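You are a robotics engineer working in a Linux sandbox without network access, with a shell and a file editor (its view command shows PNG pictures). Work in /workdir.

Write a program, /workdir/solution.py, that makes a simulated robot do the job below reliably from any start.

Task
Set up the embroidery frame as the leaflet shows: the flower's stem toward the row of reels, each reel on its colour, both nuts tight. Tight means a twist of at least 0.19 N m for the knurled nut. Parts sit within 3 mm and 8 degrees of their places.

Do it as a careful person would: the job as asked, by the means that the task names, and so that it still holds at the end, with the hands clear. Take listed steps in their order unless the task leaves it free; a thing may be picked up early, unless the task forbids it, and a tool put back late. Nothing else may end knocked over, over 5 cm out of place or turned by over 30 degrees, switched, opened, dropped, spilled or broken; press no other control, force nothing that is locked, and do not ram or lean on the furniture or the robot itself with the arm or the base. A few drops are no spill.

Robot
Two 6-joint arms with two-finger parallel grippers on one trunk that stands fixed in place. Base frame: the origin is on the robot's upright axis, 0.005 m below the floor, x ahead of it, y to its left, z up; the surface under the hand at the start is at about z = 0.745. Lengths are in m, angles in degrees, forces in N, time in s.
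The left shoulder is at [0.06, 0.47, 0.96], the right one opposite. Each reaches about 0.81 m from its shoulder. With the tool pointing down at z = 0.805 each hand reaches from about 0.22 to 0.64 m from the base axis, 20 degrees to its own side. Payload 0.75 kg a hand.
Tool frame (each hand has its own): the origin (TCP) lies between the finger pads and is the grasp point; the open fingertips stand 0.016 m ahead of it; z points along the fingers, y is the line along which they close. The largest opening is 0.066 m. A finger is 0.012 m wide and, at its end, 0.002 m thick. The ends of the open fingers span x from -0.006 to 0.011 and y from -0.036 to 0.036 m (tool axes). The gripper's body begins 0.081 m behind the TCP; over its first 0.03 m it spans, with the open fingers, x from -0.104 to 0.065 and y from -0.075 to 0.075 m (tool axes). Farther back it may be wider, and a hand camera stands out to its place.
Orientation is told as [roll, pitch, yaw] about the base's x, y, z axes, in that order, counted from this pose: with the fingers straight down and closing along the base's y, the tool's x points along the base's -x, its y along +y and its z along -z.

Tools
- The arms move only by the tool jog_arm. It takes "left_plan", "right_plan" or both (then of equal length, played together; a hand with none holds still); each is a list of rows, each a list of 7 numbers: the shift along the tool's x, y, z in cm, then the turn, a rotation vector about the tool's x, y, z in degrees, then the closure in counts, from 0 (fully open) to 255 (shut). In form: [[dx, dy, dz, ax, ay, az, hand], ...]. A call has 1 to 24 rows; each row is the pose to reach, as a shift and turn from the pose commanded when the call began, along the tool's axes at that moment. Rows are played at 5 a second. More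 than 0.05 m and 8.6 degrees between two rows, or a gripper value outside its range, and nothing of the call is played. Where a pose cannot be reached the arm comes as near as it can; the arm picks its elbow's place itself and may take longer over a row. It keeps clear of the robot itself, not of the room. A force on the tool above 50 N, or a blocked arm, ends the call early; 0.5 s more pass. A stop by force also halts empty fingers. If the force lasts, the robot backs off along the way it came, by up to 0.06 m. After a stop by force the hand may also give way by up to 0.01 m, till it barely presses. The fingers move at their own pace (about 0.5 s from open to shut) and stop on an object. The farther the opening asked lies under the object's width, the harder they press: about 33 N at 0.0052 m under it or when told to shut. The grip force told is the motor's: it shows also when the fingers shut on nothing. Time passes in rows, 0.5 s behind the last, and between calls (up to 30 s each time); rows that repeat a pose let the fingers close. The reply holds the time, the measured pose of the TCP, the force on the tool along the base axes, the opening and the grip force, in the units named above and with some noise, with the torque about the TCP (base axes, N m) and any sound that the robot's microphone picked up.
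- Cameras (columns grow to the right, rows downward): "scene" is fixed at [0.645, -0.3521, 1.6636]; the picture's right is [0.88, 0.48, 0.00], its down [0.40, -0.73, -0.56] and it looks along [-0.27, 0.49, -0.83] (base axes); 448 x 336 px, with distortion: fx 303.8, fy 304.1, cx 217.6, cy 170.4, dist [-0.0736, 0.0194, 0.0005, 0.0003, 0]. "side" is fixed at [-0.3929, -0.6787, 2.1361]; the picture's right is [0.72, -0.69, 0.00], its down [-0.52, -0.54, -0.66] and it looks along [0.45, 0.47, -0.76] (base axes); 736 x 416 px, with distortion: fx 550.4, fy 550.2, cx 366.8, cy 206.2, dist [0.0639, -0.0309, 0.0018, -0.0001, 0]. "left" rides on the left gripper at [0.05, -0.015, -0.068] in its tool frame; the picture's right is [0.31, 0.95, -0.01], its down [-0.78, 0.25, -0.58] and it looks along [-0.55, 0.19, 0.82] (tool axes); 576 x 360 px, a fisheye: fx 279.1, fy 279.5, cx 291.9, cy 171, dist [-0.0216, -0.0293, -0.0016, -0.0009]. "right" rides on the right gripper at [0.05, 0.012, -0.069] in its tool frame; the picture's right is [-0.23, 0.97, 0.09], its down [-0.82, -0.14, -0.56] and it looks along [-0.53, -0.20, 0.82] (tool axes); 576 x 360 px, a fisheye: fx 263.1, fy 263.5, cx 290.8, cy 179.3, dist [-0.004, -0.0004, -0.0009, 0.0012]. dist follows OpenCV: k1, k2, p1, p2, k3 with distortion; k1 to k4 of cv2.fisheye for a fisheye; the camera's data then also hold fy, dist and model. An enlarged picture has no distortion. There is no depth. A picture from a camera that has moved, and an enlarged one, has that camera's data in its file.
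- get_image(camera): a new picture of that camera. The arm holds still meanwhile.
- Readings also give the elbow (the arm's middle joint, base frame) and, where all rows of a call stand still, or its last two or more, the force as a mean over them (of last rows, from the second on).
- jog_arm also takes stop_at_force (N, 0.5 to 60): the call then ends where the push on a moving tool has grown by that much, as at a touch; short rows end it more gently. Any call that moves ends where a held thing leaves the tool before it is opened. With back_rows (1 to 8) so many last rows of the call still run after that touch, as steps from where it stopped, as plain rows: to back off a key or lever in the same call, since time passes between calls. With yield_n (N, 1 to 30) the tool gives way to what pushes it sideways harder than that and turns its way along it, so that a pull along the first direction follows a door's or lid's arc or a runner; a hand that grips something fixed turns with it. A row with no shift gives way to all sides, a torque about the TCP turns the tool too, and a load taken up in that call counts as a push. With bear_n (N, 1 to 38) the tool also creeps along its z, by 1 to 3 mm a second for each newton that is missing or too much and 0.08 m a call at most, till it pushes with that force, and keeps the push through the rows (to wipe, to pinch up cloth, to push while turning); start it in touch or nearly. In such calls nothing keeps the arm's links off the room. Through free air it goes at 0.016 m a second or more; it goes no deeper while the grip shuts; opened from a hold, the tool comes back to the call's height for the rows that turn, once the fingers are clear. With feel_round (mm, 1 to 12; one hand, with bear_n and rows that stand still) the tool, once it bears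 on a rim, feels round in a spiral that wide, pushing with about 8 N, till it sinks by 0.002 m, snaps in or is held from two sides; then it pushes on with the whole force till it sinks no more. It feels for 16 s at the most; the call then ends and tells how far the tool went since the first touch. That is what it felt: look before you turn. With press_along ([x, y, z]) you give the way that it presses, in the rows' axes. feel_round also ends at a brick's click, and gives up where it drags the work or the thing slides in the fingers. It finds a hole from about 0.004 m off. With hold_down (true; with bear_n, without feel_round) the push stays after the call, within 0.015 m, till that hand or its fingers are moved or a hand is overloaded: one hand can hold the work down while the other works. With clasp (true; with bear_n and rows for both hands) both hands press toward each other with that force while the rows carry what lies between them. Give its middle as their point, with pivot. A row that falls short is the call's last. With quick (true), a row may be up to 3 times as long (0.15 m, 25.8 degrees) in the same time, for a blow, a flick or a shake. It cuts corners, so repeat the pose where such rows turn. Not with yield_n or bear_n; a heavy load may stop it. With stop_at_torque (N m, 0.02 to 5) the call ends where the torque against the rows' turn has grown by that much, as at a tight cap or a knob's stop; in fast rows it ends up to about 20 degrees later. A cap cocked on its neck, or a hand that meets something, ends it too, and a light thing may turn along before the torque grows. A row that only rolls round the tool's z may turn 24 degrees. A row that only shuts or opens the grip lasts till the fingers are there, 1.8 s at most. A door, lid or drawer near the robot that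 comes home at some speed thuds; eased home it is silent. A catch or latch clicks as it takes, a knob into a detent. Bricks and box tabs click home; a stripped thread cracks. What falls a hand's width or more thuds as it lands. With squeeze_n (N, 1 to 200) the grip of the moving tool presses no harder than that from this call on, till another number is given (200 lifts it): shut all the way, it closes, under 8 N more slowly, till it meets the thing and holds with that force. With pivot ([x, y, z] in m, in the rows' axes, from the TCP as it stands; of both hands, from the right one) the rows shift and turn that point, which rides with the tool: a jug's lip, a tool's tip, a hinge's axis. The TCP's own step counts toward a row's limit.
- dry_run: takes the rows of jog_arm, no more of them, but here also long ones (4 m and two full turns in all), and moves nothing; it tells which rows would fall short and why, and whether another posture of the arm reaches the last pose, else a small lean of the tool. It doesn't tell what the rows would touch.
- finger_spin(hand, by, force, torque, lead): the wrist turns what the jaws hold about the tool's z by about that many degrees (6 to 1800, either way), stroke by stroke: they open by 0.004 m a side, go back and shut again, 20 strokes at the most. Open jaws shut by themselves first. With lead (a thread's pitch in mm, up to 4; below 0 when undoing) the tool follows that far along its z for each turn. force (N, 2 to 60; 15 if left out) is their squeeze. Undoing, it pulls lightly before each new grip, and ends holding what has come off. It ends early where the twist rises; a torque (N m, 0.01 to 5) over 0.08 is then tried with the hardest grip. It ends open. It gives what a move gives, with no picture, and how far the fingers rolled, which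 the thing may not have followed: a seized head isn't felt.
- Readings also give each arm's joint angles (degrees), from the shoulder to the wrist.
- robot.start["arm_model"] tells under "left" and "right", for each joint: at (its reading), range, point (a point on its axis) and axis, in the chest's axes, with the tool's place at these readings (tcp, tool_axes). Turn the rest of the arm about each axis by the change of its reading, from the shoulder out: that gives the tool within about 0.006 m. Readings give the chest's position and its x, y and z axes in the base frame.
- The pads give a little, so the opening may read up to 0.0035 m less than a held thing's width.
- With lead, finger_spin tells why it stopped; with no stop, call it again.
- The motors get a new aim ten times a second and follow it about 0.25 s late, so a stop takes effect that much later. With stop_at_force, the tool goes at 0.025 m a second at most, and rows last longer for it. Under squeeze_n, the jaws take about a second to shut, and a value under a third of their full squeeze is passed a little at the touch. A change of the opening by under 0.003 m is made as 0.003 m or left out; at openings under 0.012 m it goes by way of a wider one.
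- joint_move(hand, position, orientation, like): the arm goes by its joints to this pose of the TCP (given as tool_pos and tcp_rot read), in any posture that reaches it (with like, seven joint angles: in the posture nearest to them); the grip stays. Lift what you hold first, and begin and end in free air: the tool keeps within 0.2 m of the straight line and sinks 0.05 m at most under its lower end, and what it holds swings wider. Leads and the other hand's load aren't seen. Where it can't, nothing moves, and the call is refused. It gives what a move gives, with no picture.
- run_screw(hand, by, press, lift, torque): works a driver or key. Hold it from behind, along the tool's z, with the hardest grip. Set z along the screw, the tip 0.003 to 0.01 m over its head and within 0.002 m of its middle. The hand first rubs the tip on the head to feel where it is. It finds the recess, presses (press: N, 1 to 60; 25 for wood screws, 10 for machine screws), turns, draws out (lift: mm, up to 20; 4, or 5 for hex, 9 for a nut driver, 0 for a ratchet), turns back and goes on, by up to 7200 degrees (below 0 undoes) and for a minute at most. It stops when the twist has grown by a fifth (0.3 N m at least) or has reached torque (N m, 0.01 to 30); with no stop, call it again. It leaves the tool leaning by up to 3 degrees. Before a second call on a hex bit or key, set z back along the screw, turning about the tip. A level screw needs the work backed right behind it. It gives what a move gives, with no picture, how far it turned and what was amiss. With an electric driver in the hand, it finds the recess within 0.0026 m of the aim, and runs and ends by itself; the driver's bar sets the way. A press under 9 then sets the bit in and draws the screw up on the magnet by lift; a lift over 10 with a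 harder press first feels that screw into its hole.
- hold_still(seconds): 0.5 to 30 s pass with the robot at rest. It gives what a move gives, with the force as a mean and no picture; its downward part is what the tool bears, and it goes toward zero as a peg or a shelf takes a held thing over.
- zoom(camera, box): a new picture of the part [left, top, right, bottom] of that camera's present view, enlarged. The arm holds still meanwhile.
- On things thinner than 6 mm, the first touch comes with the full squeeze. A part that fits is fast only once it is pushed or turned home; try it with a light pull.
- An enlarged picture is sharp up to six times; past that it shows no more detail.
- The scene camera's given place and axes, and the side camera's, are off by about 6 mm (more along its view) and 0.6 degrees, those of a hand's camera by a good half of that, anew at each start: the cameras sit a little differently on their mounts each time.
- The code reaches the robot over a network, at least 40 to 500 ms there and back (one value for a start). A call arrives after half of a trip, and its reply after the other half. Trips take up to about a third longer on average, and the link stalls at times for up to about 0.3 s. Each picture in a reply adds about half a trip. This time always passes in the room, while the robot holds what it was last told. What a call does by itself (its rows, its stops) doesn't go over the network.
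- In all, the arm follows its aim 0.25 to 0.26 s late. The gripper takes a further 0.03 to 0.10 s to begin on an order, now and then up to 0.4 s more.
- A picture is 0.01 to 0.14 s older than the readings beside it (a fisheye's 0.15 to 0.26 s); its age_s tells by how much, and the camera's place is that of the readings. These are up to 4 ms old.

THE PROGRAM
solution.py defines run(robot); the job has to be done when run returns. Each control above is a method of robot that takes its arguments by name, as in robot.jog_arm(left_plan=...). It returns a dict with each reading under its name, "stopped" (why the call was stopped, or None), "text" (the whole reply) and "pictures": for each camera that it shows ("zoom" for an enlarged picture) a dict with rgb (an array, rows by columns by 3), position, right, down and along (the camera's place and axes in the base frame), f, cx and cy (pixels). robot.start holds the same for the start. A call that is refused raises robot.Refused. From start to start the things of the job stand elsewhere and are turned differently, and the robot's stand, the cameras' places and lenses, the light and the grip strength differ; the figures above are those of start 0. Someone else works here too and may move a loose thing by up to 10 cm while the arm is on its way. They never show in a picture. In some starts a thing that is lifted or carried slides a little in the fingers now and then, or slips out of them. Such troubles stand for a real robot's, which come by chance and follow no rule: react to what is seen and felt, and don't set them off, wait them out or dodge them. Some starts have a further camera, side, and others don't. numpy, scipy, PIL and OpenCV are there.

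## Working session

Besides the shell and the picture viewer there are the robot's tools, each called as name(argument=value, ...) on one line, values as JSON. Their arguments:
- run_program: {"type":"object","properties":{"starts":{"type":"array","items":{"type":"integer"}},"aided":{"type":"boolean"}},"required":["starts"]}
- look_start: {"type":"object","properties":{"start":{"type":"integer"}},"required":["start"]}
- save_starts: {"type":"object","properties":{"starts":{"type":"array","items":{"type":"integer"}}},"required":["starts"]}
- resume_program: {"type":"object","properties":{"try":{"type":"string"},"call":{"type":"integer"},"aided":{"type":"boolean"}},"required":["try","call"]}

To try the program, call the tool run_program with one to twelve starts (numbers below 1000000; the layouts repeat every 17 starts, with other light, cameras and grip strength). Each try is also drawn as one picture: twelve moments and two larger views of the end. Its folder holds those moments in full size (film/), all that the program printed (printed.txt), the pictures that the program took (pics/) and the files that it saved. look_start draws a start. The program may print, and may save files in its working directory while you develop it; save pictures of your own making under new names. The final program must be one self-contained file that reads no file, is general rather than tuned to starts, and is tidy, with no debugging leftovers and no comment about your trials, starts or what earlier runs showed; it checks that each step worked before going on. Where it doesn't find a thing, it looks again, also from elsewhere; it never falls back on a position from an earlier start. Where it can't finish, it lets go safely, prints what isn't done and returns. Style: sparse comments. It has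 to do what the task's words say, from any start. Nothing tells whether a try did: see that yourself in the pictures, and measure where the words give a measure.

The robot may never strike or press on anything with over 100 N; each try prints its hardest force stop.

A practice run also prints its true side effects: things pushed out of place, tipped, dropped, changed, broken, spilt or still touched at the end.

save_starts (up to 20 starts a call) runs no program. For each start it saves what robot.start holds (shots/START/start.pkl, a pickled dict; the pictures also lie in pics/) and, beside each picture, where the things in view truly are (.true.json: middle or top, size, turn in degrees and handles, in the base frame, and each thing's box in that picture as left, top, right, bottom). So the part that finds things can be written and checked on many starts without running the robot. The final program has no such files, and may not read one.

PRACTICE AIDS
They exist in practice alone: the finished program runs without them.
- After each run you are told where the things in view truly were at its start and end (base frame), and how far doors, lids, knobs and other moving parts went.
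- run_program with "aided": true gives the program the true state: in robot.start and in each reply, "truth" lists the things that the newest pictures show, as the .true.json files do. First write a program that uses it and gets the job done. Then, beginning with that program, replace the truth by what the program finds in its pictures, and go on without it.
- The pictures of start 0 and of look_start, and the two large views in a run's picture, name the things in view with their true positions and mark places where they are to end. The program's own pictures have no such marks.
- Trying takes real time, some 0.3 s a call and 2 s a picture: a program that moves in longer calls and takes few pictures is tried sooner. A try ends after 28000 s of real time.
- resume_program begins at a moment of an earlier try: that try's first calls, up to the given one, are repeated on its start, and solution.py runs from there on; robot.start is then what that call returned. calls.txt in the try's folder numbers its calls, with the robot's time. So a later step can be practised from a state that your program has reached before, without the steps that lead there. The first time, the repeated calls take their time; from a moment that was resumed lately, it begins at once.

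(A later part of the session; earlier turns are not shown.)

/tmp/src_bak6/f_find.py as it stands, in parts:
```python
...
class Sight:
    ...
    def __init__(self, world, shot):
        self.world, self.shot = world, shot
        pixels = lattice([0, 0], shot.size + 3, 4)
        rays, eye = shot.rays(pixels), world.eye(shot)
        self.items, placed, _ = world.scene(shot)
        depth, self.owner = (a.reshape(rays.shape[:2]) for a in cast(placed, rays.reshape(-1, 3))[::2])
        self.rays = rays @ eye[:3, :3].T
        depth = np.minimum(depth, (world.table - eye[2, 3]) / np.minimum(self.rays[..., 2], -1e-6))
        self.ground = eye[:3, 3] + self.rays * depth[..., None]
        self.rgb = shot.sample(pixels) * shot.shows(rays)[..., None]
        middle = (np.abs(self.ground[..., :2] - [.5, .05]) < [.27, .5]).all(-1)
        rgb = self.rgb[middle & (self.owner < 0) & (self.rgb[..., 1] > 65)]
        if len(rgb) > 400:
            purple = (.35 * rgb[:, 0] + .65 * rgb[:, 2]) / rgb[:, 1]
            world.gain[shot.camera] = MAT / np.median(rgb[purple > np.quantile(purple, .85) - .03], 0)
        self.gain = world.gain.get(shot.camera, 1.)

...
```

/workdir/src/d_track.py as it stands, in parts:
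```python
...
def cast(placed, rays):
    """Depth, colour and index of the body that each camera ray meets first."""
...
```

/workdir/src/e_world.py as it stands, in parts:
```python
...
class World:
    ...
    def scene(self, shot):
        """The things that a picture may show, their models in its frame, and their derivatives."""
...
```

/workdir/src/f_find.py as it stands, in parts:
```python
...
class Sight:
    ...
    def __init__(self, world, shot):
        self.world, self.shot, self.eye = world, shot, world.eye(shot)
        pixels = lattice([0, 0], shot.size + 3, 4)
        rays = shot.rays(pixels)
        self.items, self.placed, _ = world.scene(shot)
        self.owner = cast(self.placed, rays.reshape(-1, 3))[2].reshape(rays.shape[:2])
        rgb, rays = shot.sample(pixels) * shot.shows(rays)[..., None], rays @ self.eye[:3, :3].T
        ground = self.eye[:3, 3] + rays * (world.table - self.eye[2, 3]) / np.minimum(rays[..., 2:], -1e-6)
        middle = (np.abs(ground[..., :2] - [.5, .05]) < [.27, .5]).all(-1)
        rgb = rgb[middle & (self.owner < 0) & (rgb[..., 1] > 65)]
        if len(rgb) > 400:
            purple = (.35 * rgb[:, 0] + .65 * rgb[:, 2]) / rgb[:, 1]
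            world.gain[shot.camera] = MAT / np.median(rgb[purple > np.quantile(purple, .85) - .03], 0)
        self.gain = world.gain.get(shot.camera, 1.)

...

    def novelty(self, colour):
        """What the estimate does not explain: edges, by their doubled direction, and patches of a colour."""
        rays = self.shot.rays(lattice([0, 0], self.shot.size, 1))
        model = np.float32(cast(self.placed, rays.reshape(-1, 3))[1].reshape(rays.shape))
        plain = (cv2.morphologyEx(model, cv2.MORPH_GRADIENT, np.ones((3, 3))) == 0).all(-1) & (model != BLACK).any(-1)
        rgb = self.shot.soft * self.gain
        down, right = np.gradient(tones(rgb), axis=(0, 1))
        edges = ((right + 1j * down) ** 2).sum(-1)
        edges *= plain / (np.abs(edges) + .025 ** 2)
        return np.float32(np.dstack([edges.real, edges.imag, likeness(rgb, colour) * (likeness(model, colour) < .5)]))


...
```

```bash
cd /workdir && cat src/e_world.py src/c_shapes.py
```

```text
# ---------------------------------------------------------------- the estimate of the scene

AREA, CELL = np.array([[.1, -.75], [.95, .8]]), .01
CELLS = lattice(*AREA, CELL)


def spread(across, up, tilt, turn):
    """Standard deviations of a pose, from mm and degrees."""
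    return np.array([across * MM, across * MM, up * MM, tilt * DEG, tilt * DEG, turn * DEG])


def adjoint(T):
    A = np.zeros((6, 6))
    A[:3, :3] = A[3:, 3:] = T[:3, :3]
    A[:3, 3:] = np.cross(T[:3, 3], T[:3, :3].T).T
    return A


def gravity(hand, q):
    """Approximate torque of the arm's own weight on each joint."""
    points, axes, T = chain(hand, q)
    masses = ((.8, .3 * points[1] + .7 * points[2], 2), (.75, .38 * points[2] + .62 * points[3], 3),
              (1., points[3] + T[:3, 2] * .09, 6))
    lever = sum(mass * 9.8 * (centre - np.array(points)) * (np.arange(6) < joints)[:, None]
                for mass, centre, joints in masses)
    axes = np.array(axes)
    return lever[:, 0] * axes[:, 1] - lever[:, 1] * axes[:, 0]


def matched(scores):
    return [item for item, (share, count) in scores.items() if share > .38 and count >= 8]


class Body:
    """A part. Its parent is None (the table), the name of a hand, or the base."""

    def __init__(self, kind, slot):
        self.kind, self.slot, self.solids = kind, slot, SHAPES[kind]
        self.parent, self.local, self.missed = None, None, False
        self.mirages, self.places = [], []

    @property
    def known(self):
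        return self.local is not None

    def looks(self, T):
        return FALLEN.get(self.kind, self.solids) if quarters(T) else self.solids


class World:
    WOBBLE = spread(.35, .35, .08, .08)

    def __init__(self):
        self.x, self.P, self.random = np.zeros(0), np.zeros((0, 0)), np.random.default_rng(0)
        self.common = self._allot([.06, .012])
        self.cameras = {name: self._allot(spread(5, 10, .6, .6)) for name in ('scene', 'side')}
        self.cameras.update({hand: self._allot(spread(2.5, 5, .4, .4)) for hand in HANDS})
        self.stand = {hand: self._allot(spread(5, 3, .15, .05)) for hand in HANDS}
        self.offset = {hand: self._allot(np.array([1.5, 1, 1, 2.5, 2.5, 2.5]) * DEG) for hand in HANDS}
        self.flex = {hand: self._allot(np.array([0, .04, .08, .5, .5, 0]) * DEG) for hand in HANDS}
        self.wobble = {hand: self._allot(self.WOBBLE) for hand in HANDS}
        self.pads = {(hand, side): self._allot(spread(.35, .4, .3, .3)) for hand in HANDS for side in FINGERS}
        self.first_doubt = self.P.copy()
        kinds = ['base', 'leaflet', 'cradle', 'ring', 'hoop', 'cushion', *FLOSS, 'post', 'post', 'nut', 'nut']
        self.bodies = [Body(kind, self._allot(np.zeros(6))) for kind in kinds]
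        self.base = self.bodies[0]
        self.read, self.joints, self.width, self.mount, self.gain = {}, {}, {}, {}, {}
        self.pegs, self.anchored, self.mat = (), set(), np.zeros(CELLS.shape[:2], bool)

    @contextlib.contextmanager
    def trial(self):
        """Undoes the changes made within it, unless the function that it gives is called."""
        x, P, kept = self.x.copy(), self.P.copy(), []
        places = [(body.parent, body.local, body.missed) for body in self.bodies]
        yield lambda: kept.append(True) or True
        if not kept:
            self.x, self.P = x, P
            for body, place in zip(self.bodies, places):
                body.parent, body.local, body.missed = place

    def _allot(self, sigmas):
        slot = slice(len(self.x), len(self.x) + len(sigmas))
        self.x, self.P = np.pad(self.x, (0, len(sigmas))), np.pad(self.P, (0, len(sigmas)))
        self.loosen(slot, sigmas)
        return slot

    def loosen(self, slot, sigmas, frame=None):
        root = np.diag(sigmas) if frame is None else adjoint(frame) * sigmas
        self.P[slot, slot] += root @ root.T

    def forget(self, slot, sigmas, kept=0.):
        self.x[slot] *= kept
        self.P[slot] *= kept
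        self.P[:, slot] *= kept
        self.loosen(slot, np.multiply(sigmas, np.sqrt(1 - kept * kept)))

    @property
    def scale(self):
        return 1 + self.x[0]

    @property
    def table(self):
        return .743 + self.x[1]

    def size(self, body):
        return 1. if body.kind == 'leaflet' else self.scale

    def all(self, kind):
        return [body for body in self.bodies if body.kind == kind]

    def moved(self, hand, read, joints, width):
        if hand in self.read:
            self.forget(self.wobble[hand], self.WOBBLE, .95 * np.exp(-norm(joints - self.joints[hand]) / .5))
        self.read[hand], self.joints[hand], self.width[hand] = read, joints, width

    def footing(self, hand):
        return pose(SHOULDER[hand]) @ twist(self.x[self.stand[hand]]) @ pose(-SHOULDER[hand])

    def bend(self, hand, q):
        """By how much the joints' true angles exceed their readings."""
        return self.x[self.offset[hand]] + self.x[self.flex[hand]] * gravity(hand, q)

    def tool_at(self, hand, q):
        return self.footing(hand) @ forward(hand, q + self.bend(hand, q))

    def _linked(self, T, J, local, slot):
        T = T @ local @ twist(self.x[slot])
        J = J.copy()
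        J[:, slot] = adjoint(T)
        return T, J

    def _frame(self, item):
        """The pose of the table (None), a hand or a body, and its derivative by the state."""
        if isinstance(item, Body):
            local = item.local
            if isinstance(item.parent, Body):
                local = pose(local[:3, 3] * self.scale, local[:3, :3])
            T, J = self._frame(item.parent)
            if isinstance(item.parent, Body):
                J[:3, 0] += T[:3, :3] @ item.local[:3, 3]
            return self._linked(T, J, local, item.slot)
        J = np.zeros((6, len(self.x)))
        if item is None:
            J[2, 1] = 1
            return pose(UP * self.table), J
        q = self.joints[item]
        points, axes, _ = chain(item, q)
        J[:, self.offset[item]] = np.c_[np.cross(points, axes), axes].T
        J[:, self.flex[item]] = J[:, self.offset[item]] * gravity(item, q)
        J[:, self.stand[item]] = adjoint(pose(SHOULDER[item]))
        return self._linked(self.tool_at(item, q), J, inverse(forward(item, q)) @ self.read[item], self.wobble[item])

    def pose(self, item):
        return self._frame(item)[0]

    def _eye(self, shot):
        slot = self.cameras[shot.camera]
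        if shot.camera in HANDS:
            return self._linked(*self._frame(shot.camera), self.mount[shot.camera], slot)
        return self._linked(np.eye(4), np.zeros((6, len(self.x))), shot.told, slot)

    def eye(self, shot):
        return self._eye(shot)[0]

    def put(self, body, parent, T, sigmas):
        local = inverse(self.pose(parent)) @ T
        if isinstance(parent, Body):
            local[:3, 3] /= self.scale
        body.parent, body.local, body.missed = parent, local, False
        self.forget(body.slot, np.zeros(6))
        self.jolt(body, sigmas)

    def jolt(self, body, sigmas):
        """Allows for a body having moved, along the table's axes."""
        self.loosen(body.slot, sigmas, pose(R=self.pose(body)[:3, :3].T))

    def unlearn(self):
        """Doubts all that was learnt, except for what is on the base."""
        count = len(self.first_doubt)
        self.P[:count] = self.P[:, :count] = 0
        self.P[:count, :count] = self.first_doubt
        for slot in self.pads.values():
            self.x[slot] = 0
        self.anchored, self.base.missed = set(), True
        for body in self.bodies[1:]:
            body.mirages = []
            if body.parent is not self.base:
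                body.parent = body.local = None

    def doubt(self, a, b, point):
        """The largest standard deviation of a's level position against b, at a point."""
        J = self._frame(a)[1] - self._frame(b)[1]
        J = (J[:3] + np.cross(J[3:].T, point).T)[:2]
        return np.sqrt(np.linalg.eigvalsh(J @ self.P @ J.T)[-1])

    def scene(self, shot):
        """The things that a picture may show, their models in its frame, and their derivatives."""
        eye, J_eye = self._eye(shot)
        frames = [(body, self._frame(body)) for body in self.bodies if body.known]
        frames = [(body, body.looks(T), self.size(body), (T, J)) for body, (T, J) in frames]
        for hand in HANDS:
            T, J = self._frame(hand)
            frames += [(hand, solids, 1., self._linked(T, J, pose([0, side * self.width[hand] / 2, 0]),
                                                       self.pads[hand, side])) for side, solids in FINGERS.items()]
            frames += [(None, solids, 1., (link, J)) for solids, link in self.links(hand, T, hand != shot.camera)]
        frames.append((None, PLATFORM, 1., (np.eye(4), J_eye)))
        back = inverse(eye)
        A = adjoint(back)
        return ([item for item, *_ in frames], [(solids, back @ T, scale) for _, solids, scale, (T, _) in frames],
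                [A @ (J - J_eye) for *_, (_, J) in frames])

    def in_sight(self, shot, body):
        """The share of a body that a camera can see."""
        items, placed, _ = self.scene(shot)
        _, T, scale = placed[items.index(body)]
        P = apply(T, np.vstack([solid.skin(.01) for solid in body.solids]) * scale * .97)
        return np.mean(shot.shows(P, 10) & (cast(placed, unit(P))[2] == items.index(body)))

    def links(self, hand, tool, with_hand=True):
        q = self.joints[hand]
        points = chain(hand, q)[0]
        return [(LINKS[0], pose(points[1], rot_z(q[0]) @ rot_y(q[1]))),
                (LINKS[1], pose(points[2], rot_z(q[0]) @ rot_y(q[1] + q[2])))] + [(LINKS[2], tool)] * with_hand

    def _rows(self, shot, edges, items, placed, jacobians):
        H = np.zeros((len(edges.owner), len(self.x)))
        for i in set(edges.owner):
            k = edges.owner == i
            _, T, scale = placed[i]
            P = apply(T, edges.points[k] * scale)
            shifts = (shot.project(P[:, None] + np.eye(3) * 1e-5) - edges.pixels[k][:, None]) / 1e-5
            g = np.einsum('nij,nj->ni', shifts, edges.normals[k])
            H[k] = np.c_[g, np.cross(P, g)] @ jacobians[i]
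            if isinstance(items[i], Body) and items[i].kind != 'leaflet':
                H[k, 0] += (g * (P - T[:3, 3])).sum(1) / scale
        return H

    def shifted(self, shot, shift):
        """The state in which a camera sees the scene as if that were moved by shift."""
        x, eye, slot = self.x.copy(), self.eye(shot), self.cameras[shot.camera]
        T = twist(x[slot]) @ inverse(shift @ eye) @ eye
        x[slot] = np.r_[T[:3, 3], rotvec(T[:3, :3])]
        return x

    def fit(self, shot, chosen, limit=45, start=None):
        """Moves the state to fit the chosen things' edges; tells (share matched, points) for each.

        Edges are sought up to limit pixels from where they are in the starting state.
        """
        prior, shrink = self.x, 1.
        self.x = prior if start is None else start
        while True:
            items, placed, jacobians = self.scene(shot)
            edges = Edges(shot, placed, [i for i, item in enumerate(items) if item in chosen])
            if len(edges.owner) < 6:
                self.x = prior
                return {}
            H = self._rows(shot, edges, items, placed, jacobians)
            grain = np.hypot(.7, .15 * MM * shot.focal[0] / edges.range)
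            slack = np.minimum(3 * np.sqrt(np.maximum((H @ self.P * H).sum(1), 0)), limit) * shrink
            offsets, strength = edges.search(shot, 3.5 * grain + slack)
            offsets = offsets + (H @ (self.x - prior))[:, None]
            crowd = 1 + np.bincount(edges.owner)[edges.owner] / 40
            rows = np.arange(len(H))
            for part in (.5, .35, .25, .15, .1):
                sigma = np.maximum(grain, part * slack)
                miss = (offsets - (H @ (self.x - prior))[:, None]) / sigma[:, None]
                weights = strength / (1 + miss ** 2) ** 2
                best = weights.argmax(1)
                match = weights[rows, best]
                weighted = H.T * (match / sigma ** 2 / crowd)
                A = np.eye(len(prior)) + self.P @ (weighted @ H)
                self.x = prior + np.linalg.solve(A, self.P @ (weighted @ offsets[rows, best]))
            if shrink < 1 and (slack < 4 * grain).all():
                break
            shrink *= .5
        self.P = np.linalg.solve(A, self.P)
        self.P = (self.P + self.P.T) / 2
        match = match / np.clip(strength[rows, best] + edges.stark, .5, 1)
        lit = shot.sample(edges.pixels[None]).mean(-1)[0] > 48
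        owner = np.where((match > .3) | lit | edges.stark, np.take([items.index(i) for i in items], edges.owner), -1)
        scores = {}
        for i in set(owner) - {-1}:
            k = owner == i
            share = match[k].mean()
            if isinstance(items[i], Body):
                # The few edges that tell how a round thing is turned have to match as well.
                telling = np.abs(H[k, items[i].slot.stop - 1]) * edges.range[k] / shot.focal[0] > .006
                share = min(share, match[k][telling].mean() + .15) if telling.sum() > 3 else share
            scores[items[i]] = share, k.sum()
        return scores

    def settle(self, shot, chosen, tries, enough=1., limit=45):
        """The best of several fits, begun as far apart as the state is in doubt."""
        x, P, results = self.x, self.P, []
        root = np.linalg.cholesky(P + np.eye(len(x)) * 1e-12)
        for k in range(tries):
            self.x, self.P = x, P
            start = (max(results)[3] if k > 5 and k % 2 else x) + root @ self.random.normal(size=len(x))
            scores = self.fit(shot, chosen, min(limit, 14), start) if k else self.fit(shot, chosen, limit)
            shares, counts = np.reshape(list(scores.values()), (-1, 2)).T
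            results.append(((shares - .25) @ counts, -k, scores, self.x, self.P))
            if shares @ counts >= enough * counts.sum():
                break
        _, _, scores, self.x, self.P = max(results)
        return scores

    def observe(self, shot):
        """Takes in a picture, leaving out the things that it does not show where they should be."""
        chosen = [body for body in self.bodies if body.known and body.kind != 'leaflet']
        chosen += [shot.camera] if shot.camera in HANDS else []
        x, P = self.x, self.P
        scores = self.settle(shot, chosen, 5, .58)
        good = matched(scores)
        if len(good) < len(scores):
            start, self.x, self.P = self.x, x, P
            if good:
                scores.update(self.fit(shot, good, 5, start))
        return scores

    def track(self, shot):
        """Takes in a picture, following the base if that has been pushed along."""
        scores = self.observe(shot)
        share, count = scores.get(self.base, (0, 0))
        if share < .2 and count > 30:
            with self.trial() as keep:
                self.jolt(self.base, spread(6, 0, 0, 3))
                wider = self.observe(shot)
                if wider.get(self.base, (0, 0))[0] > .45:
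                    keep()
                    return wider
        return scores


# ---------------------------------------------------------------- the kit, in mm at its nominal size

MAT, WOOD, DARK, SHADED = (140, 125, 160), (213, 170, 125), (116, 82, 68), (60, 40, 34)
BRASS, STEEL, RED, WHITE = (235, 200, 90), (200, 193, 208), (178, 58, 64), (238, 228, 240)
HOLE, BLACK, PETAL, CHROME = (38, 25, 20), (35, 35, 35), (228, 130, 168), (200, 194, 207)
FLOSS = {'pink': (248, 150, 196), 'green': (75, 143, 100), 'yellow': (240, 193, 56)}

BOARD_TOP, PEG_TOP, THREAD_END, ROD_TOP, WELL_TOP = 24, 58, 103.7, 114.8, 31.5
RODS = ((-90, 32.7), (90, 32.7))
PEGS = ((-100, -75.4), (-55, -75.4), (-10, -75.4))
WELL, BLOOM = (75, -71.3), (0, 17)
HEIGHT = dict(base=BOARD_TOP, cushion=36.4, post=50, cradle=20.4, hoop=16, ring=10, nut=15,
              **dict.fromkeys(FLOSS, 38))
RADIUS = dict(cushion=22, post=13, cradle=74, hoop=64, ring=74, nut=13, **dict.fromkeys(FLOSS, 12.2))
LEDGE, RIM, CLOTH = 4, 11, 1.5
# The petals, leaves and stem as ellipses: the foci and width of each, and how much redder than the cloth it is.
STITCHES = [*((BLOOM + 8.5 * way, BLOOM + 25 * way, 10.5, 1) for way in circle(1, 8)),
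            ((-4, -28), (-28.5, -12.5), 11.5, -.5), ((3.5, -35), (29, -19.5), 11.5, -.5),
            ((-1.5, -9), (.3, -49), 3, -.7)]
PITCH, LEAD_IN, THREAD = 1.25, 2.5, 12


def base_solids(colours=()):
    solids = [box(-129.7, 129.7, -107.1, 107.1, 3.5, 22.8, WOOD),
              Tube(27, BOARD_TOP, WELL_TOP - .3, BRASS, side=(125, 85, 30), bore=23, at=WELL)]
    for at in RODS:
        solids += [Tube(3.9, BOARD_TOP, THREAD_END, STEEL, side=(160, 120, 84), at=at, edges='s'),
                   Tube(3.9, THREAD_END, 113.2, STEEL, side=STEEL, at=at)]
    for at, colour in zip(PEGS, colours):
        solids += [spot(17.9, BOARD_TOP + .3, FLOSS[colour], at),
                   Tube(3, BOARD_TOP, PEG_TOP - 2, WOOD, side=(155, 113, 70), at=at, edges='s')]
    return solids


def spot(radius, z, colour=HOLE, at=(0, 0), edges='t'):
    return Tube(radius, z - .1, z + .05, colour, at=at, edges=edges)


def ears(start, height, colour):
    return [solid for side in (-1, 1) for solid in
            (box(side * start, side * 105.7, -13.9, 13.9, 0, height, colour), spot(4.4, height, at=(side * 90, 0)))]


def tipped(kind, tips, scale):
    """The pose of a part that rests over the origin, tipped by so many quarter turns."""
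    if not tips:
        return np.eye(4)
    origin = (-HEIGHT[kind] / 2, 0, RADIUS[kind]) if tips == 1 else (0, 0, HEIGHT[kind])
    return pose(np.multiply(origin, MM * scale), rot_y(tips * 90 * DEG))


def finger(side):
    cuts = np.array([(-1.6, 8.5, .17, 1.83, 15.7), (-14.3, 15.3, 3.65, 18.1, -20), (-14, 19, 4, 27.5, -41),
                     (-14, 24.8, 4.5, 27, -43.3), (-14, 27.5, 6, 27.3, -49.3), (-14, 17, 10, 32, -70)])
    cuts[:, 2:4] *= side
    return [Block(low, high, BLACK, side=BLACK, edges='ts' if high[4] > 0 else '') for high, low in zip(cuts, cuts[1:])]


SHAPES = {
    'base': base_solids(),
    'cushion': [Tube(21.8, 0, 20, SHADED, side=SHADED, edges='sb'), Dome(21.2, 5, 36, RED, side=(200, 140, 140))],
    'post': [Tube(13, 40, 50, DARK, edges='ts'), Tube(9.5, 14, 40, DARK, edges=''),
             Tube(13, 0, 14, SHADED, side=SHADED, edges='sb'), spot(4.5, 50)],
    'cradle': [Tube(74, 0, RIM, WOOD, bore=66), Tube(67, 0, LEDGE, WOOD, bore=56.9), *ears(70.4, 20.4, WOOD)],
    'hoop': [Tube(64, 0, 15.6, WOOD, bore=56.8), Tube(58, 0, CLOTH, WHITE, edges=''),
             spot(20, 1.6, PETAL, BLOOM, ''), spot(6.1, 1.7, FLOSS['yellow'], BLOOM)],
    'ring': [Tube(74, 0, 10, DARK, bore=59), *ears(68, 10, DARK)],
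    'nut': [Tube(12, 14, 15, CHROME, side=(90, 80, 90), edges='t'),
            Tube(12.8, 0, 14, (100, 90, 105), side=(100, 90, 105), edges=''), spot(4.4, 15, (35, 33, 37))],
    'leaflet': [Block((-210, 210, -96.5, -94, 4.5), (-210, 210, 52.8, 55, 266.6), WHITE, side=WHITE)],
    **{name: [Tube(12.4, 35, 38, WOOD, edges='t'), Tube(11.9, 3, 35, colour, edges='s'),
              Tube(12.4, 0, 3, WOOD, edges='b'), spot(3.5, 38)] for name, colour in FLOSS.items()},
}
# The small parts as they are lit when they have fallen over.
FALLEN = {
    'cushion': [Tube(21.8, 0, 20, DARK, side=DARK), SHAPES['cushion'][1]],
    'post': [Tube(9.5, 14, 36, DARK, side=DARK, edges='s'), Tube(13, 36, 50, SHADED, side=DARK, edges='ts'),
             Tube(13, 0, 14, SHADED, side=DARK, edges='sb')],
    'nut': [Tube(12.55, 3.9, 15, CHROME, side=CHROME), Tube(8.1, 0, 3.9, CHROME, side=CHROME, edges='sb'),
            spot(4.4, 0, (35, 33, 37), edges='b')],
    **{name: [Tube(11.9, 3, 35, colour, side=colour, edges='s'), Tube(12.4, 35, 38, (130, 95, 65), side=WOOD),
              Tube(12.4, 0, 3, (130, 95, 65), side=WOOD)] for name, colour in FLOSS.items()},
}
FINGERS = {side: finger(side) for side in (-1, 1)}
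PLATFORM = [box(-300, 180, -600, 600, 770, 850, BLACK)]
WALL = [box(-900, 900, 100, 200, 0, 900, WHITE)]
BACK = [box(610, 900, -900, 900, 0, 270, WHITE)]
LINKS = ([box(-22, 22, -25, 25, 0, 270, BLACK), box(-25, 85, -50, 50, 260, 330, BLACK),
          box(-60, 60, -60, 60, -100, 50, BLACK)],
         [box(-22, 22, -35, 35, 0, 320, BLACK)],
         [box(-25, 35, -65, 65, -115, -72, BLACK), box(-104, -25, -28, 28, -135, -81, BLACK),
          box(-30, 30, -35, 35, -215, -115, BLACK), box(35, 68, -32, 32, -100, -66, BLACK)])
```

```bash
cd /workdir && rm -rf /tmp/src_bak7 && cp -r src /tmp/src_bak7 && python3 - <<'E'
import re
p='src/f_find.py'
s=open(p).read()
i=s.index("\n    def novelty(self, colour):")
open('dev/rummage_wip.py','w').write(s[i:])
s=s[:i]+"\n\n"
s=s.replace("""        self.items, self.placed, _ = world.scene(shot)
        self.owner = cast(self.placed, rays""","""        self.items, placed, _ = world.scene(shot)
        self.owner = cast(placed, rays""")
open(p,'w').write(s)
E
tail -8 src/f_find.py; grep -n "self.placed" src/*.py; cat dev/hooks.py; cat dev/x_res.py; cat dev/x_hoop.py; cat dev/x_all.py
```

```text
                        order = world.pegs or self.peg_colours(world.pose(base))
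                        if order:
                            world.pegs, base.solids = order, base_solids(order)
                            world.anchored.add(self.shot.camera)
                            return keep()
        return False




# ======== practice hooks (not in the final program)
import pickle, traceback, time, os, sys
np.set_printoptions(precision=1, suppress=True, linewidth=200)
cv2.setNumThreads(1)
NAMES={'hoop frame base':'base','frame post':'post','hoop cradle':'cradle','hooped flower embroidery':'hoop','clamp ring':'ring','yellow floss reel':'yellow','green floss reel':'green','pink floss reel':'pink','pincushion':'cushion','knurled nut':'nut','embroidery frame leaflet':'leaflet'}
U6=np.array([MM]*3+[DEG]*3)
class Recorder:
    def __init__(self, robot):
        self._r, self.start, self.Refused, self.log = robot, robot.start, robot.Refused, [('start', {}, robot.start)]
        self.truth=[];self.n=0;self.t=0
    def __getattr__(self, name):
        def call(**k):
            try: r = getattr(self._r, name)(**k)
            except self.Refused as e:
                self.log.append((name, k, {'refused': str(e)})); dbg('REFUSED', name, e); raise
            self.n+=1;self.t=r.get('time_s',self.t)
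            if r.get('pictures'):
                self.truth=r.get('truth',[])
                for t in self.truth:
                    if t['name'] in NAMES and t['tilt']>20 and (key:=(t['name'],round(t['centre'][0],2),round(t['centre'][1],2))) not in SEEN: SEEN.add(key);dbg('TIPPED',t['name'],t['centre'],t['tilt'])
            if r.get('stopped'): dbg('STOPPED',name,r['stopped'].split(';')[0])
            extra=[l for l in r['text'].split('\n') if l and not l.startswith(('left_','right_','time_s','chest')) and 'joints allow' not in l and 'stopped in' not in l]
            if name not in('get_image','zoom','joint_move') and (name!='jog_arm' or extra): dbg('TEXT',name,extra)
            self.log.append((name, k, r)); return r
        return call
REC = JOB = OUT = None;SEEN=set()
def dbg(*a):
    print(f'[{REC.n} {REC.t:.0f}s]',*a,file=OUT,flush=True)
def nm(it): return it if isinstance(it,str) else it.kind
def true_of(b):
    w=JOB.world;T=w.pose(b);c=apply(T,UP*(ROD_TOP if b.kind=='base' else HEIGHT[b.kind])*MM*w.scale/2)
    ts=[t for t in REC.truth if NAMES.get(t['name'])==b.kind]
    if not ts: return None,c
    return min(ts,key=lambda t:norm(t['centre']-c)),c
def err(b):
    if not b.known: return 'unknown'
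    t,c=true_of(b)
    if t is None: return ''
    tb,cb=true_of(JOB.world.base)
    if tb: JOB.off=cb-tb['centre']
    T=JOB.world.pose(b)
    return f"{b.kind} err {(c-t['centre']-getattr(JOB,'off',0))/MM} tilt {np.arccos(min(T[2,2],1))/DEG:.1f}/{t['tilt']}"+(f" yaw {heading(T)/DEG:.1f}/{t['yaw']}" if b.kind in WALLS else '')
def wrapm(cls,name,after=None,before=None):
    f=getattr(cls,name,None)
    if f is None: return
    def g(*a,**k):
        if before: before(*a,**k)
        r=f(*a,**k)
        if after: after(r,*a,**k)
        return r
    setattr(cls,name,g)
def snapshot():
    w=JOB.world;ix=lambda p:w.bodies.index(p) if isinstance(p,Body) else p
    return pickle.dumps(dict(w={k:v for k,v in w.__dict__.items() if k not in('bodies','base')},b=[(ix(b.parent),b.local) for b in w.bodies],missed=[b.missed for b in w.bodies],more=[{k:v for k,v in b.__dict__.items() if k in('places','fell')} for b in w.bodies],
        a={h:{k:v for k,v in a.__dict__.items() if k not in('rig','world')} for h,a in JOB.arms.items()},parked=JOB.parked,tight=[ix(b) for b in getattr(JOB,'tight',[])],lens={c:{k:v for k,v in s.__dict__.items() if k not in('soft','rgb')} for c,s in JOB.rig.lenses.items()},fixed=JOB.rig.fixed))
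def restore(robot,blob):
    global JOB
    d=pickle.loads(blob);rig=Rig.__new__(Rig);rig.robot,rig.world,rig.last,rig.fixed=robot,World(),{h+'_contact_force':[0,0,0] for h in HANDS},d['fixed'];w=rig.world;w.__dict__.update(d['w'])
    for b,(p,l) in zip(w.bodies,d['b']): b.parent,b.local=w.bodies[p] if isinstance(p,int) else p,l
    for b,m in zip(w.bodies,d.get('missed',[])): b.missed=m
    for b,m in zip(w.bodies,d.get('more',[])): b.__dict__.update(m)
    w.base.solids=base_solids(w.pegs);rig.lenses={}
    for c,v in d['lens'].items(): s=rig.lenses[c]=Shot.__new__(Shot);s.__dict__.update(v)
    rig.arms={h:Arm(rig,h) for h in HANDS}
    for h,v in d['a'].items(): rig.arms[h].__dict__.update(v)
    real=globals()['Rig'];globals()['Rig']=lambda r:rig;JOB=Job(robot);globals()['Rig']=real;JOB.parked=d['parked'];JOB.tight={w.bodies[i]:True for i in d.get('tight',[])};return JOB
SNAP={}
def mark(tag): SNAP[('mark',REC.n)]=snapshot();dbg('=== MARK',tag)
def setjob(r,self,*a): globals()['JOB']=self
wrapm(Scout,'__init__',setjob)
for _n in('picture','close_up'): wrapm(Rig,_n,lambda *a,**k:JOB and SNAP.__setitem__(('pic',len(REC.log)-1),snapshot()))
wrapm(World,'observe',lambda r,w,sh,*a,**k:dbg('  see',sh.camera,'z' if sh.model is None else '',' '.join(f'{nm(k)[:4]}:{v[0]:.2f}/{v[1]}' for k,v in r.items()),*[f'| {err(b)} doubt {w.doubt(b,w.base,w.pose(b)[:3,3])/MM:.2f}' for b in w.bodies if b.known and b.parent in HANDS]))
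wrapm(Sight,'anchor',lambda r,s:dbg('  anchor',s.shot.camera,r))
wrapm(Sight,'find',lambda r,s,b,*a,**k:r and dbg('  found',b.kind,*a,err(b) if b.kind!='leaflet' else ''))
wrapm(Planner,'carry',lambda r,p,b,*a,**k:dbg('carry',b.kind,r[0].hand,f'cost {r[0].cost:.1f} tilt {np.arcsin(-r[0].grasp.tool[2,0])/DEG:.0f}',r[1],r[0].goal[:3,3].round(3).tolist(),'tips',quarters(r[0].source),quarters(r[0].goal),f'w {r[0].grasp.width:.3f}'))
wrapm(Arm,'nudge',None,lambda a,e,*x,**k:dbg('    nudge',e/U6))
wrapm(Arm,'grip',lambda r,a,*x,**k:dbg('  grip',a.hand,f'{a.opening/MM:.1f} -> {a.width/MM:.1f}',a.rig.last[a.hand+'_gripper_force']))
wrapm(Arm,'follow',lambda r,a,path,*x,**k:dbg('    moved',a.hand,len(path),'miss',gap(forward(a.hand,path[-1]),forward(a.hand,a.q))/U6,'F',a.rig.last[a.hand+'_contact_force']))
def seated(j,s):
    if not s.body.known: return 'unknown'
    return gap(j.seat(s),j.world.pose(s.body)@pose(R=rot_z(0 if s.body.kind=='hoop' else heading(j.world.pose(j.world.base))-heading(j.world.pose(s.body)))))/U6
wrapm(Job,'advance',lambda r,j,s:dbg('seat error',seated(j,s),j.done(s)),lambda j,s:mark('advance '+nm(s.body)))
def tn(b):
    t=true_of(b)[0];tb=true_of(JOB.world.base)[0]
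    return t and (t['centre'][2],t['yaw'],t['tilt']),tb and (tb['centre'][:2],tb['yaw'])
wrapm(Job,'turn',lambda r,j,arm,n,a,s,t,*x:dbg(f'turn {a/DEG:.0f} {t} stop {bool(r)} w {arm.width} Tz',j.rig.last[arm.hand+'_ft_torque'][2],'before',tn(n)))
wrapm(Planner,'stroke',lambda r,*a:dbg('stroke',r[0].hand,f'tilt {np.arcsin(-r[1][2,0])/DEG:.0f}',r[2]))
wrapm(Job,'release',lambda r,j,arm,b,*a,**k:dbg('placed',err(b),j.world.x[b.slot]/U6))
def rel(j,b,m):
    T=j.world.pose(b);v=T[:3,3]-SHOULDER[b.parent];return (apply(T,probes(b))-apply(m(),probes(b)))@rot_z(np.arctan2(v[1],v[0]))/MM
wrapm(Job,'thrust',lambda r,j,arm,b,m,a,acc:dbg('thrust',b.kind,acc,a/MM,r,*rel(j,b,m)))
wrapm(Job,'coax',lambda r,j,arm,b,m:dbg('coax',b.kind,not j.caught(b,m()).any(),*rel(j,b,m)))
wrapm(Sight,'retrieve',lambda r,s,b,*a:dbg('RETRIEVE',b.kind,r,err(b)))
wrapm(Scout,'examine',lambda r,s,b:dbg('examined found',quarters(s.world.pose(b)),err(b)))
wrapm(Sight,'find_on_base',lambda r,s,b:r and dbg('  found on base',err(b)))
wrapm(Scout,'survey',lambda r,s:dbg('surveyed',f'scale {s.world.scale:.3f}',sorted(s.world.anchored)),lambda s:dbg('SURVEY'))
wrapm(Scout,'study',lambda r,s,sh,*a:(m:=[b.kind for b in s.world.bodies if b.missed and b.known]) and dbg('MISSED',m))
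wrapm(Job,'enter',lambda *a,**k:dbg('entered'),lambda *a,**k:dbg('enter'))
_init=Trouble.__init__
Trouble.__init__=lambda self,*a:(_init(self,*a),dbg('TROUBLE',*a))[0]
_run = run
def run(robot):
    global REC, OUT
    REC = Recorder(robot); t = time.time(); OUT=open('dbg.txt','w')
    try: _run(REC)
    except Exception: print(traceback.format_exc()[-150:]);dbg(traceback.format_exc())
    if JOB: mark('end')
    for l in REC.log:
        for p in l[2].get('pictures',{}).values(): p['rgb']=cv2.imencode('.png',p['rgb'])[1]
    pickle.dump(REC.log, open('log.pkl', 'wb'));pickle.dump(SNAP,open('snap.pkl','wb'))
    print('calls %d, real %.0f s, cpu %.0f s' % (REC.n,time.time() - t, time.process_time()))
def resume(robot):
    import glob
    for f in sorted(glob.glob('/workdir/runs/*/snap.pkl'))[::-1]:
        if f.split('/')[-2] in RES:
            run=f.split('/')[-2];n=RES[run]
            L=pickle.load(open(f.replace('snap','log'),'rb'))
            ref=[l[2] for l in L[:n+1] if 'left_tool_pos' in l[2]][-1]
            mine=robot.start if 'left_tool_pos' in robot.start else robot._r.hold_still(seconds=.5)
            if max(norm(np.subtract(ref[h+'_tool_pos'],mine[h+'_tool_pos'])) for h in HANDS)<.0006:
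                return restore(robot,(lambda S:S.get(('mark',n)) or S['pic',n])(pickle.load(open(f,'rb'))))
    raise Exception('no snapshot')
RES={'035_start235':672}
def run(robot):
    job=resume(robot);w=job.world;hoop=w.all('hoop')[0];step=job.steps()[7]
    def state(tag,hand):
        sh=job.rig.picture(hand);job.study(sh);T,q=Sight(w,sh).flower(hoop)
        if q>.4: w.put(hoop,w.base,T,spread(1.5,.3,.3,.5))
        t={t['name']:t for t in REC.truth};h,b=t['hooped flower embroidery'],t['hoop frame base']
        print(tag,h['centre'],h['yaw'],h['tilt'],b['centre'],b['yaw'],f'est {heading(T)/DEG:.1f} q {q:.2f}')
    for side,end,angle in ((0,60,20),(180,60,20),(0,60,20),(180,60,20),(0,60,-20),(180,60,-20),(0,62,-20),(180,62,-20),(0,62,30),(180,62,30)):
        ways=[];opening=.034
        for a in range(45,136,15):
          for yaw in (-90,90):
            for tilt in TILTS:
                z=9*w.scale+3.7*np.cos(tilt)+5*abs(np.sin(tilt))
                ways.append(Grasp(pose(R=rot_z((a+side)*DEG))@tool_pose([51.5*w.scale*MM+opening/2,0,z*MM],yaw*DEG,tilt)@pose(-PAD),opening-.012,(tilt/(30*DEG))**2+abs(a-90)/90))
        T=job.seat(step);costs={h:job.planner.stances(h,hoop,T,ways)[0]+[g.cost for g in ways] for h in HANDS}
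        hand=min(HANDS,key=lambda h:costs[h].min());g=ways[costs[hand].argmin()];arm=job.use(hand)
        print('variant',side,end,angle,hand,round(costs[hand].min(),2),'tilt',round(180-lean(g.tool)/DEG))
        out=unit(apply(g.tool,PAD)*[1,1,0])*(end-51.5)*MM*w.scale
        at=lambda k:job.seat(step)@pose(R=rot_z(angle*DEG*(k-.5)))@pose(out*k)@g.tool
        job.travel(arm,raised(at(0),.05));arm.grip(opening);state(' before',hand)
        arm.line(raised(at(0),.001),.006)
        job.align(arm,lambda:arm.tool@pose(PAD),at(0)@pose(PAD),weights(1,1.5,2,4))
        arm.along([at(k) for k in np.linspace(0,1,13)[1:]],learn=False)
        print(' miss',gap(at(1),arm.tool)/U6,'F',job.rig.last[hand+'_contact_force'])
        arm.line(at(1)@inverse(g.tool)@pose(-out*.7)@g.tool,.003)
        arm.line(above(hand,arm.tool,.05),.007);state(' after',hand)
    job.withdraw()
```

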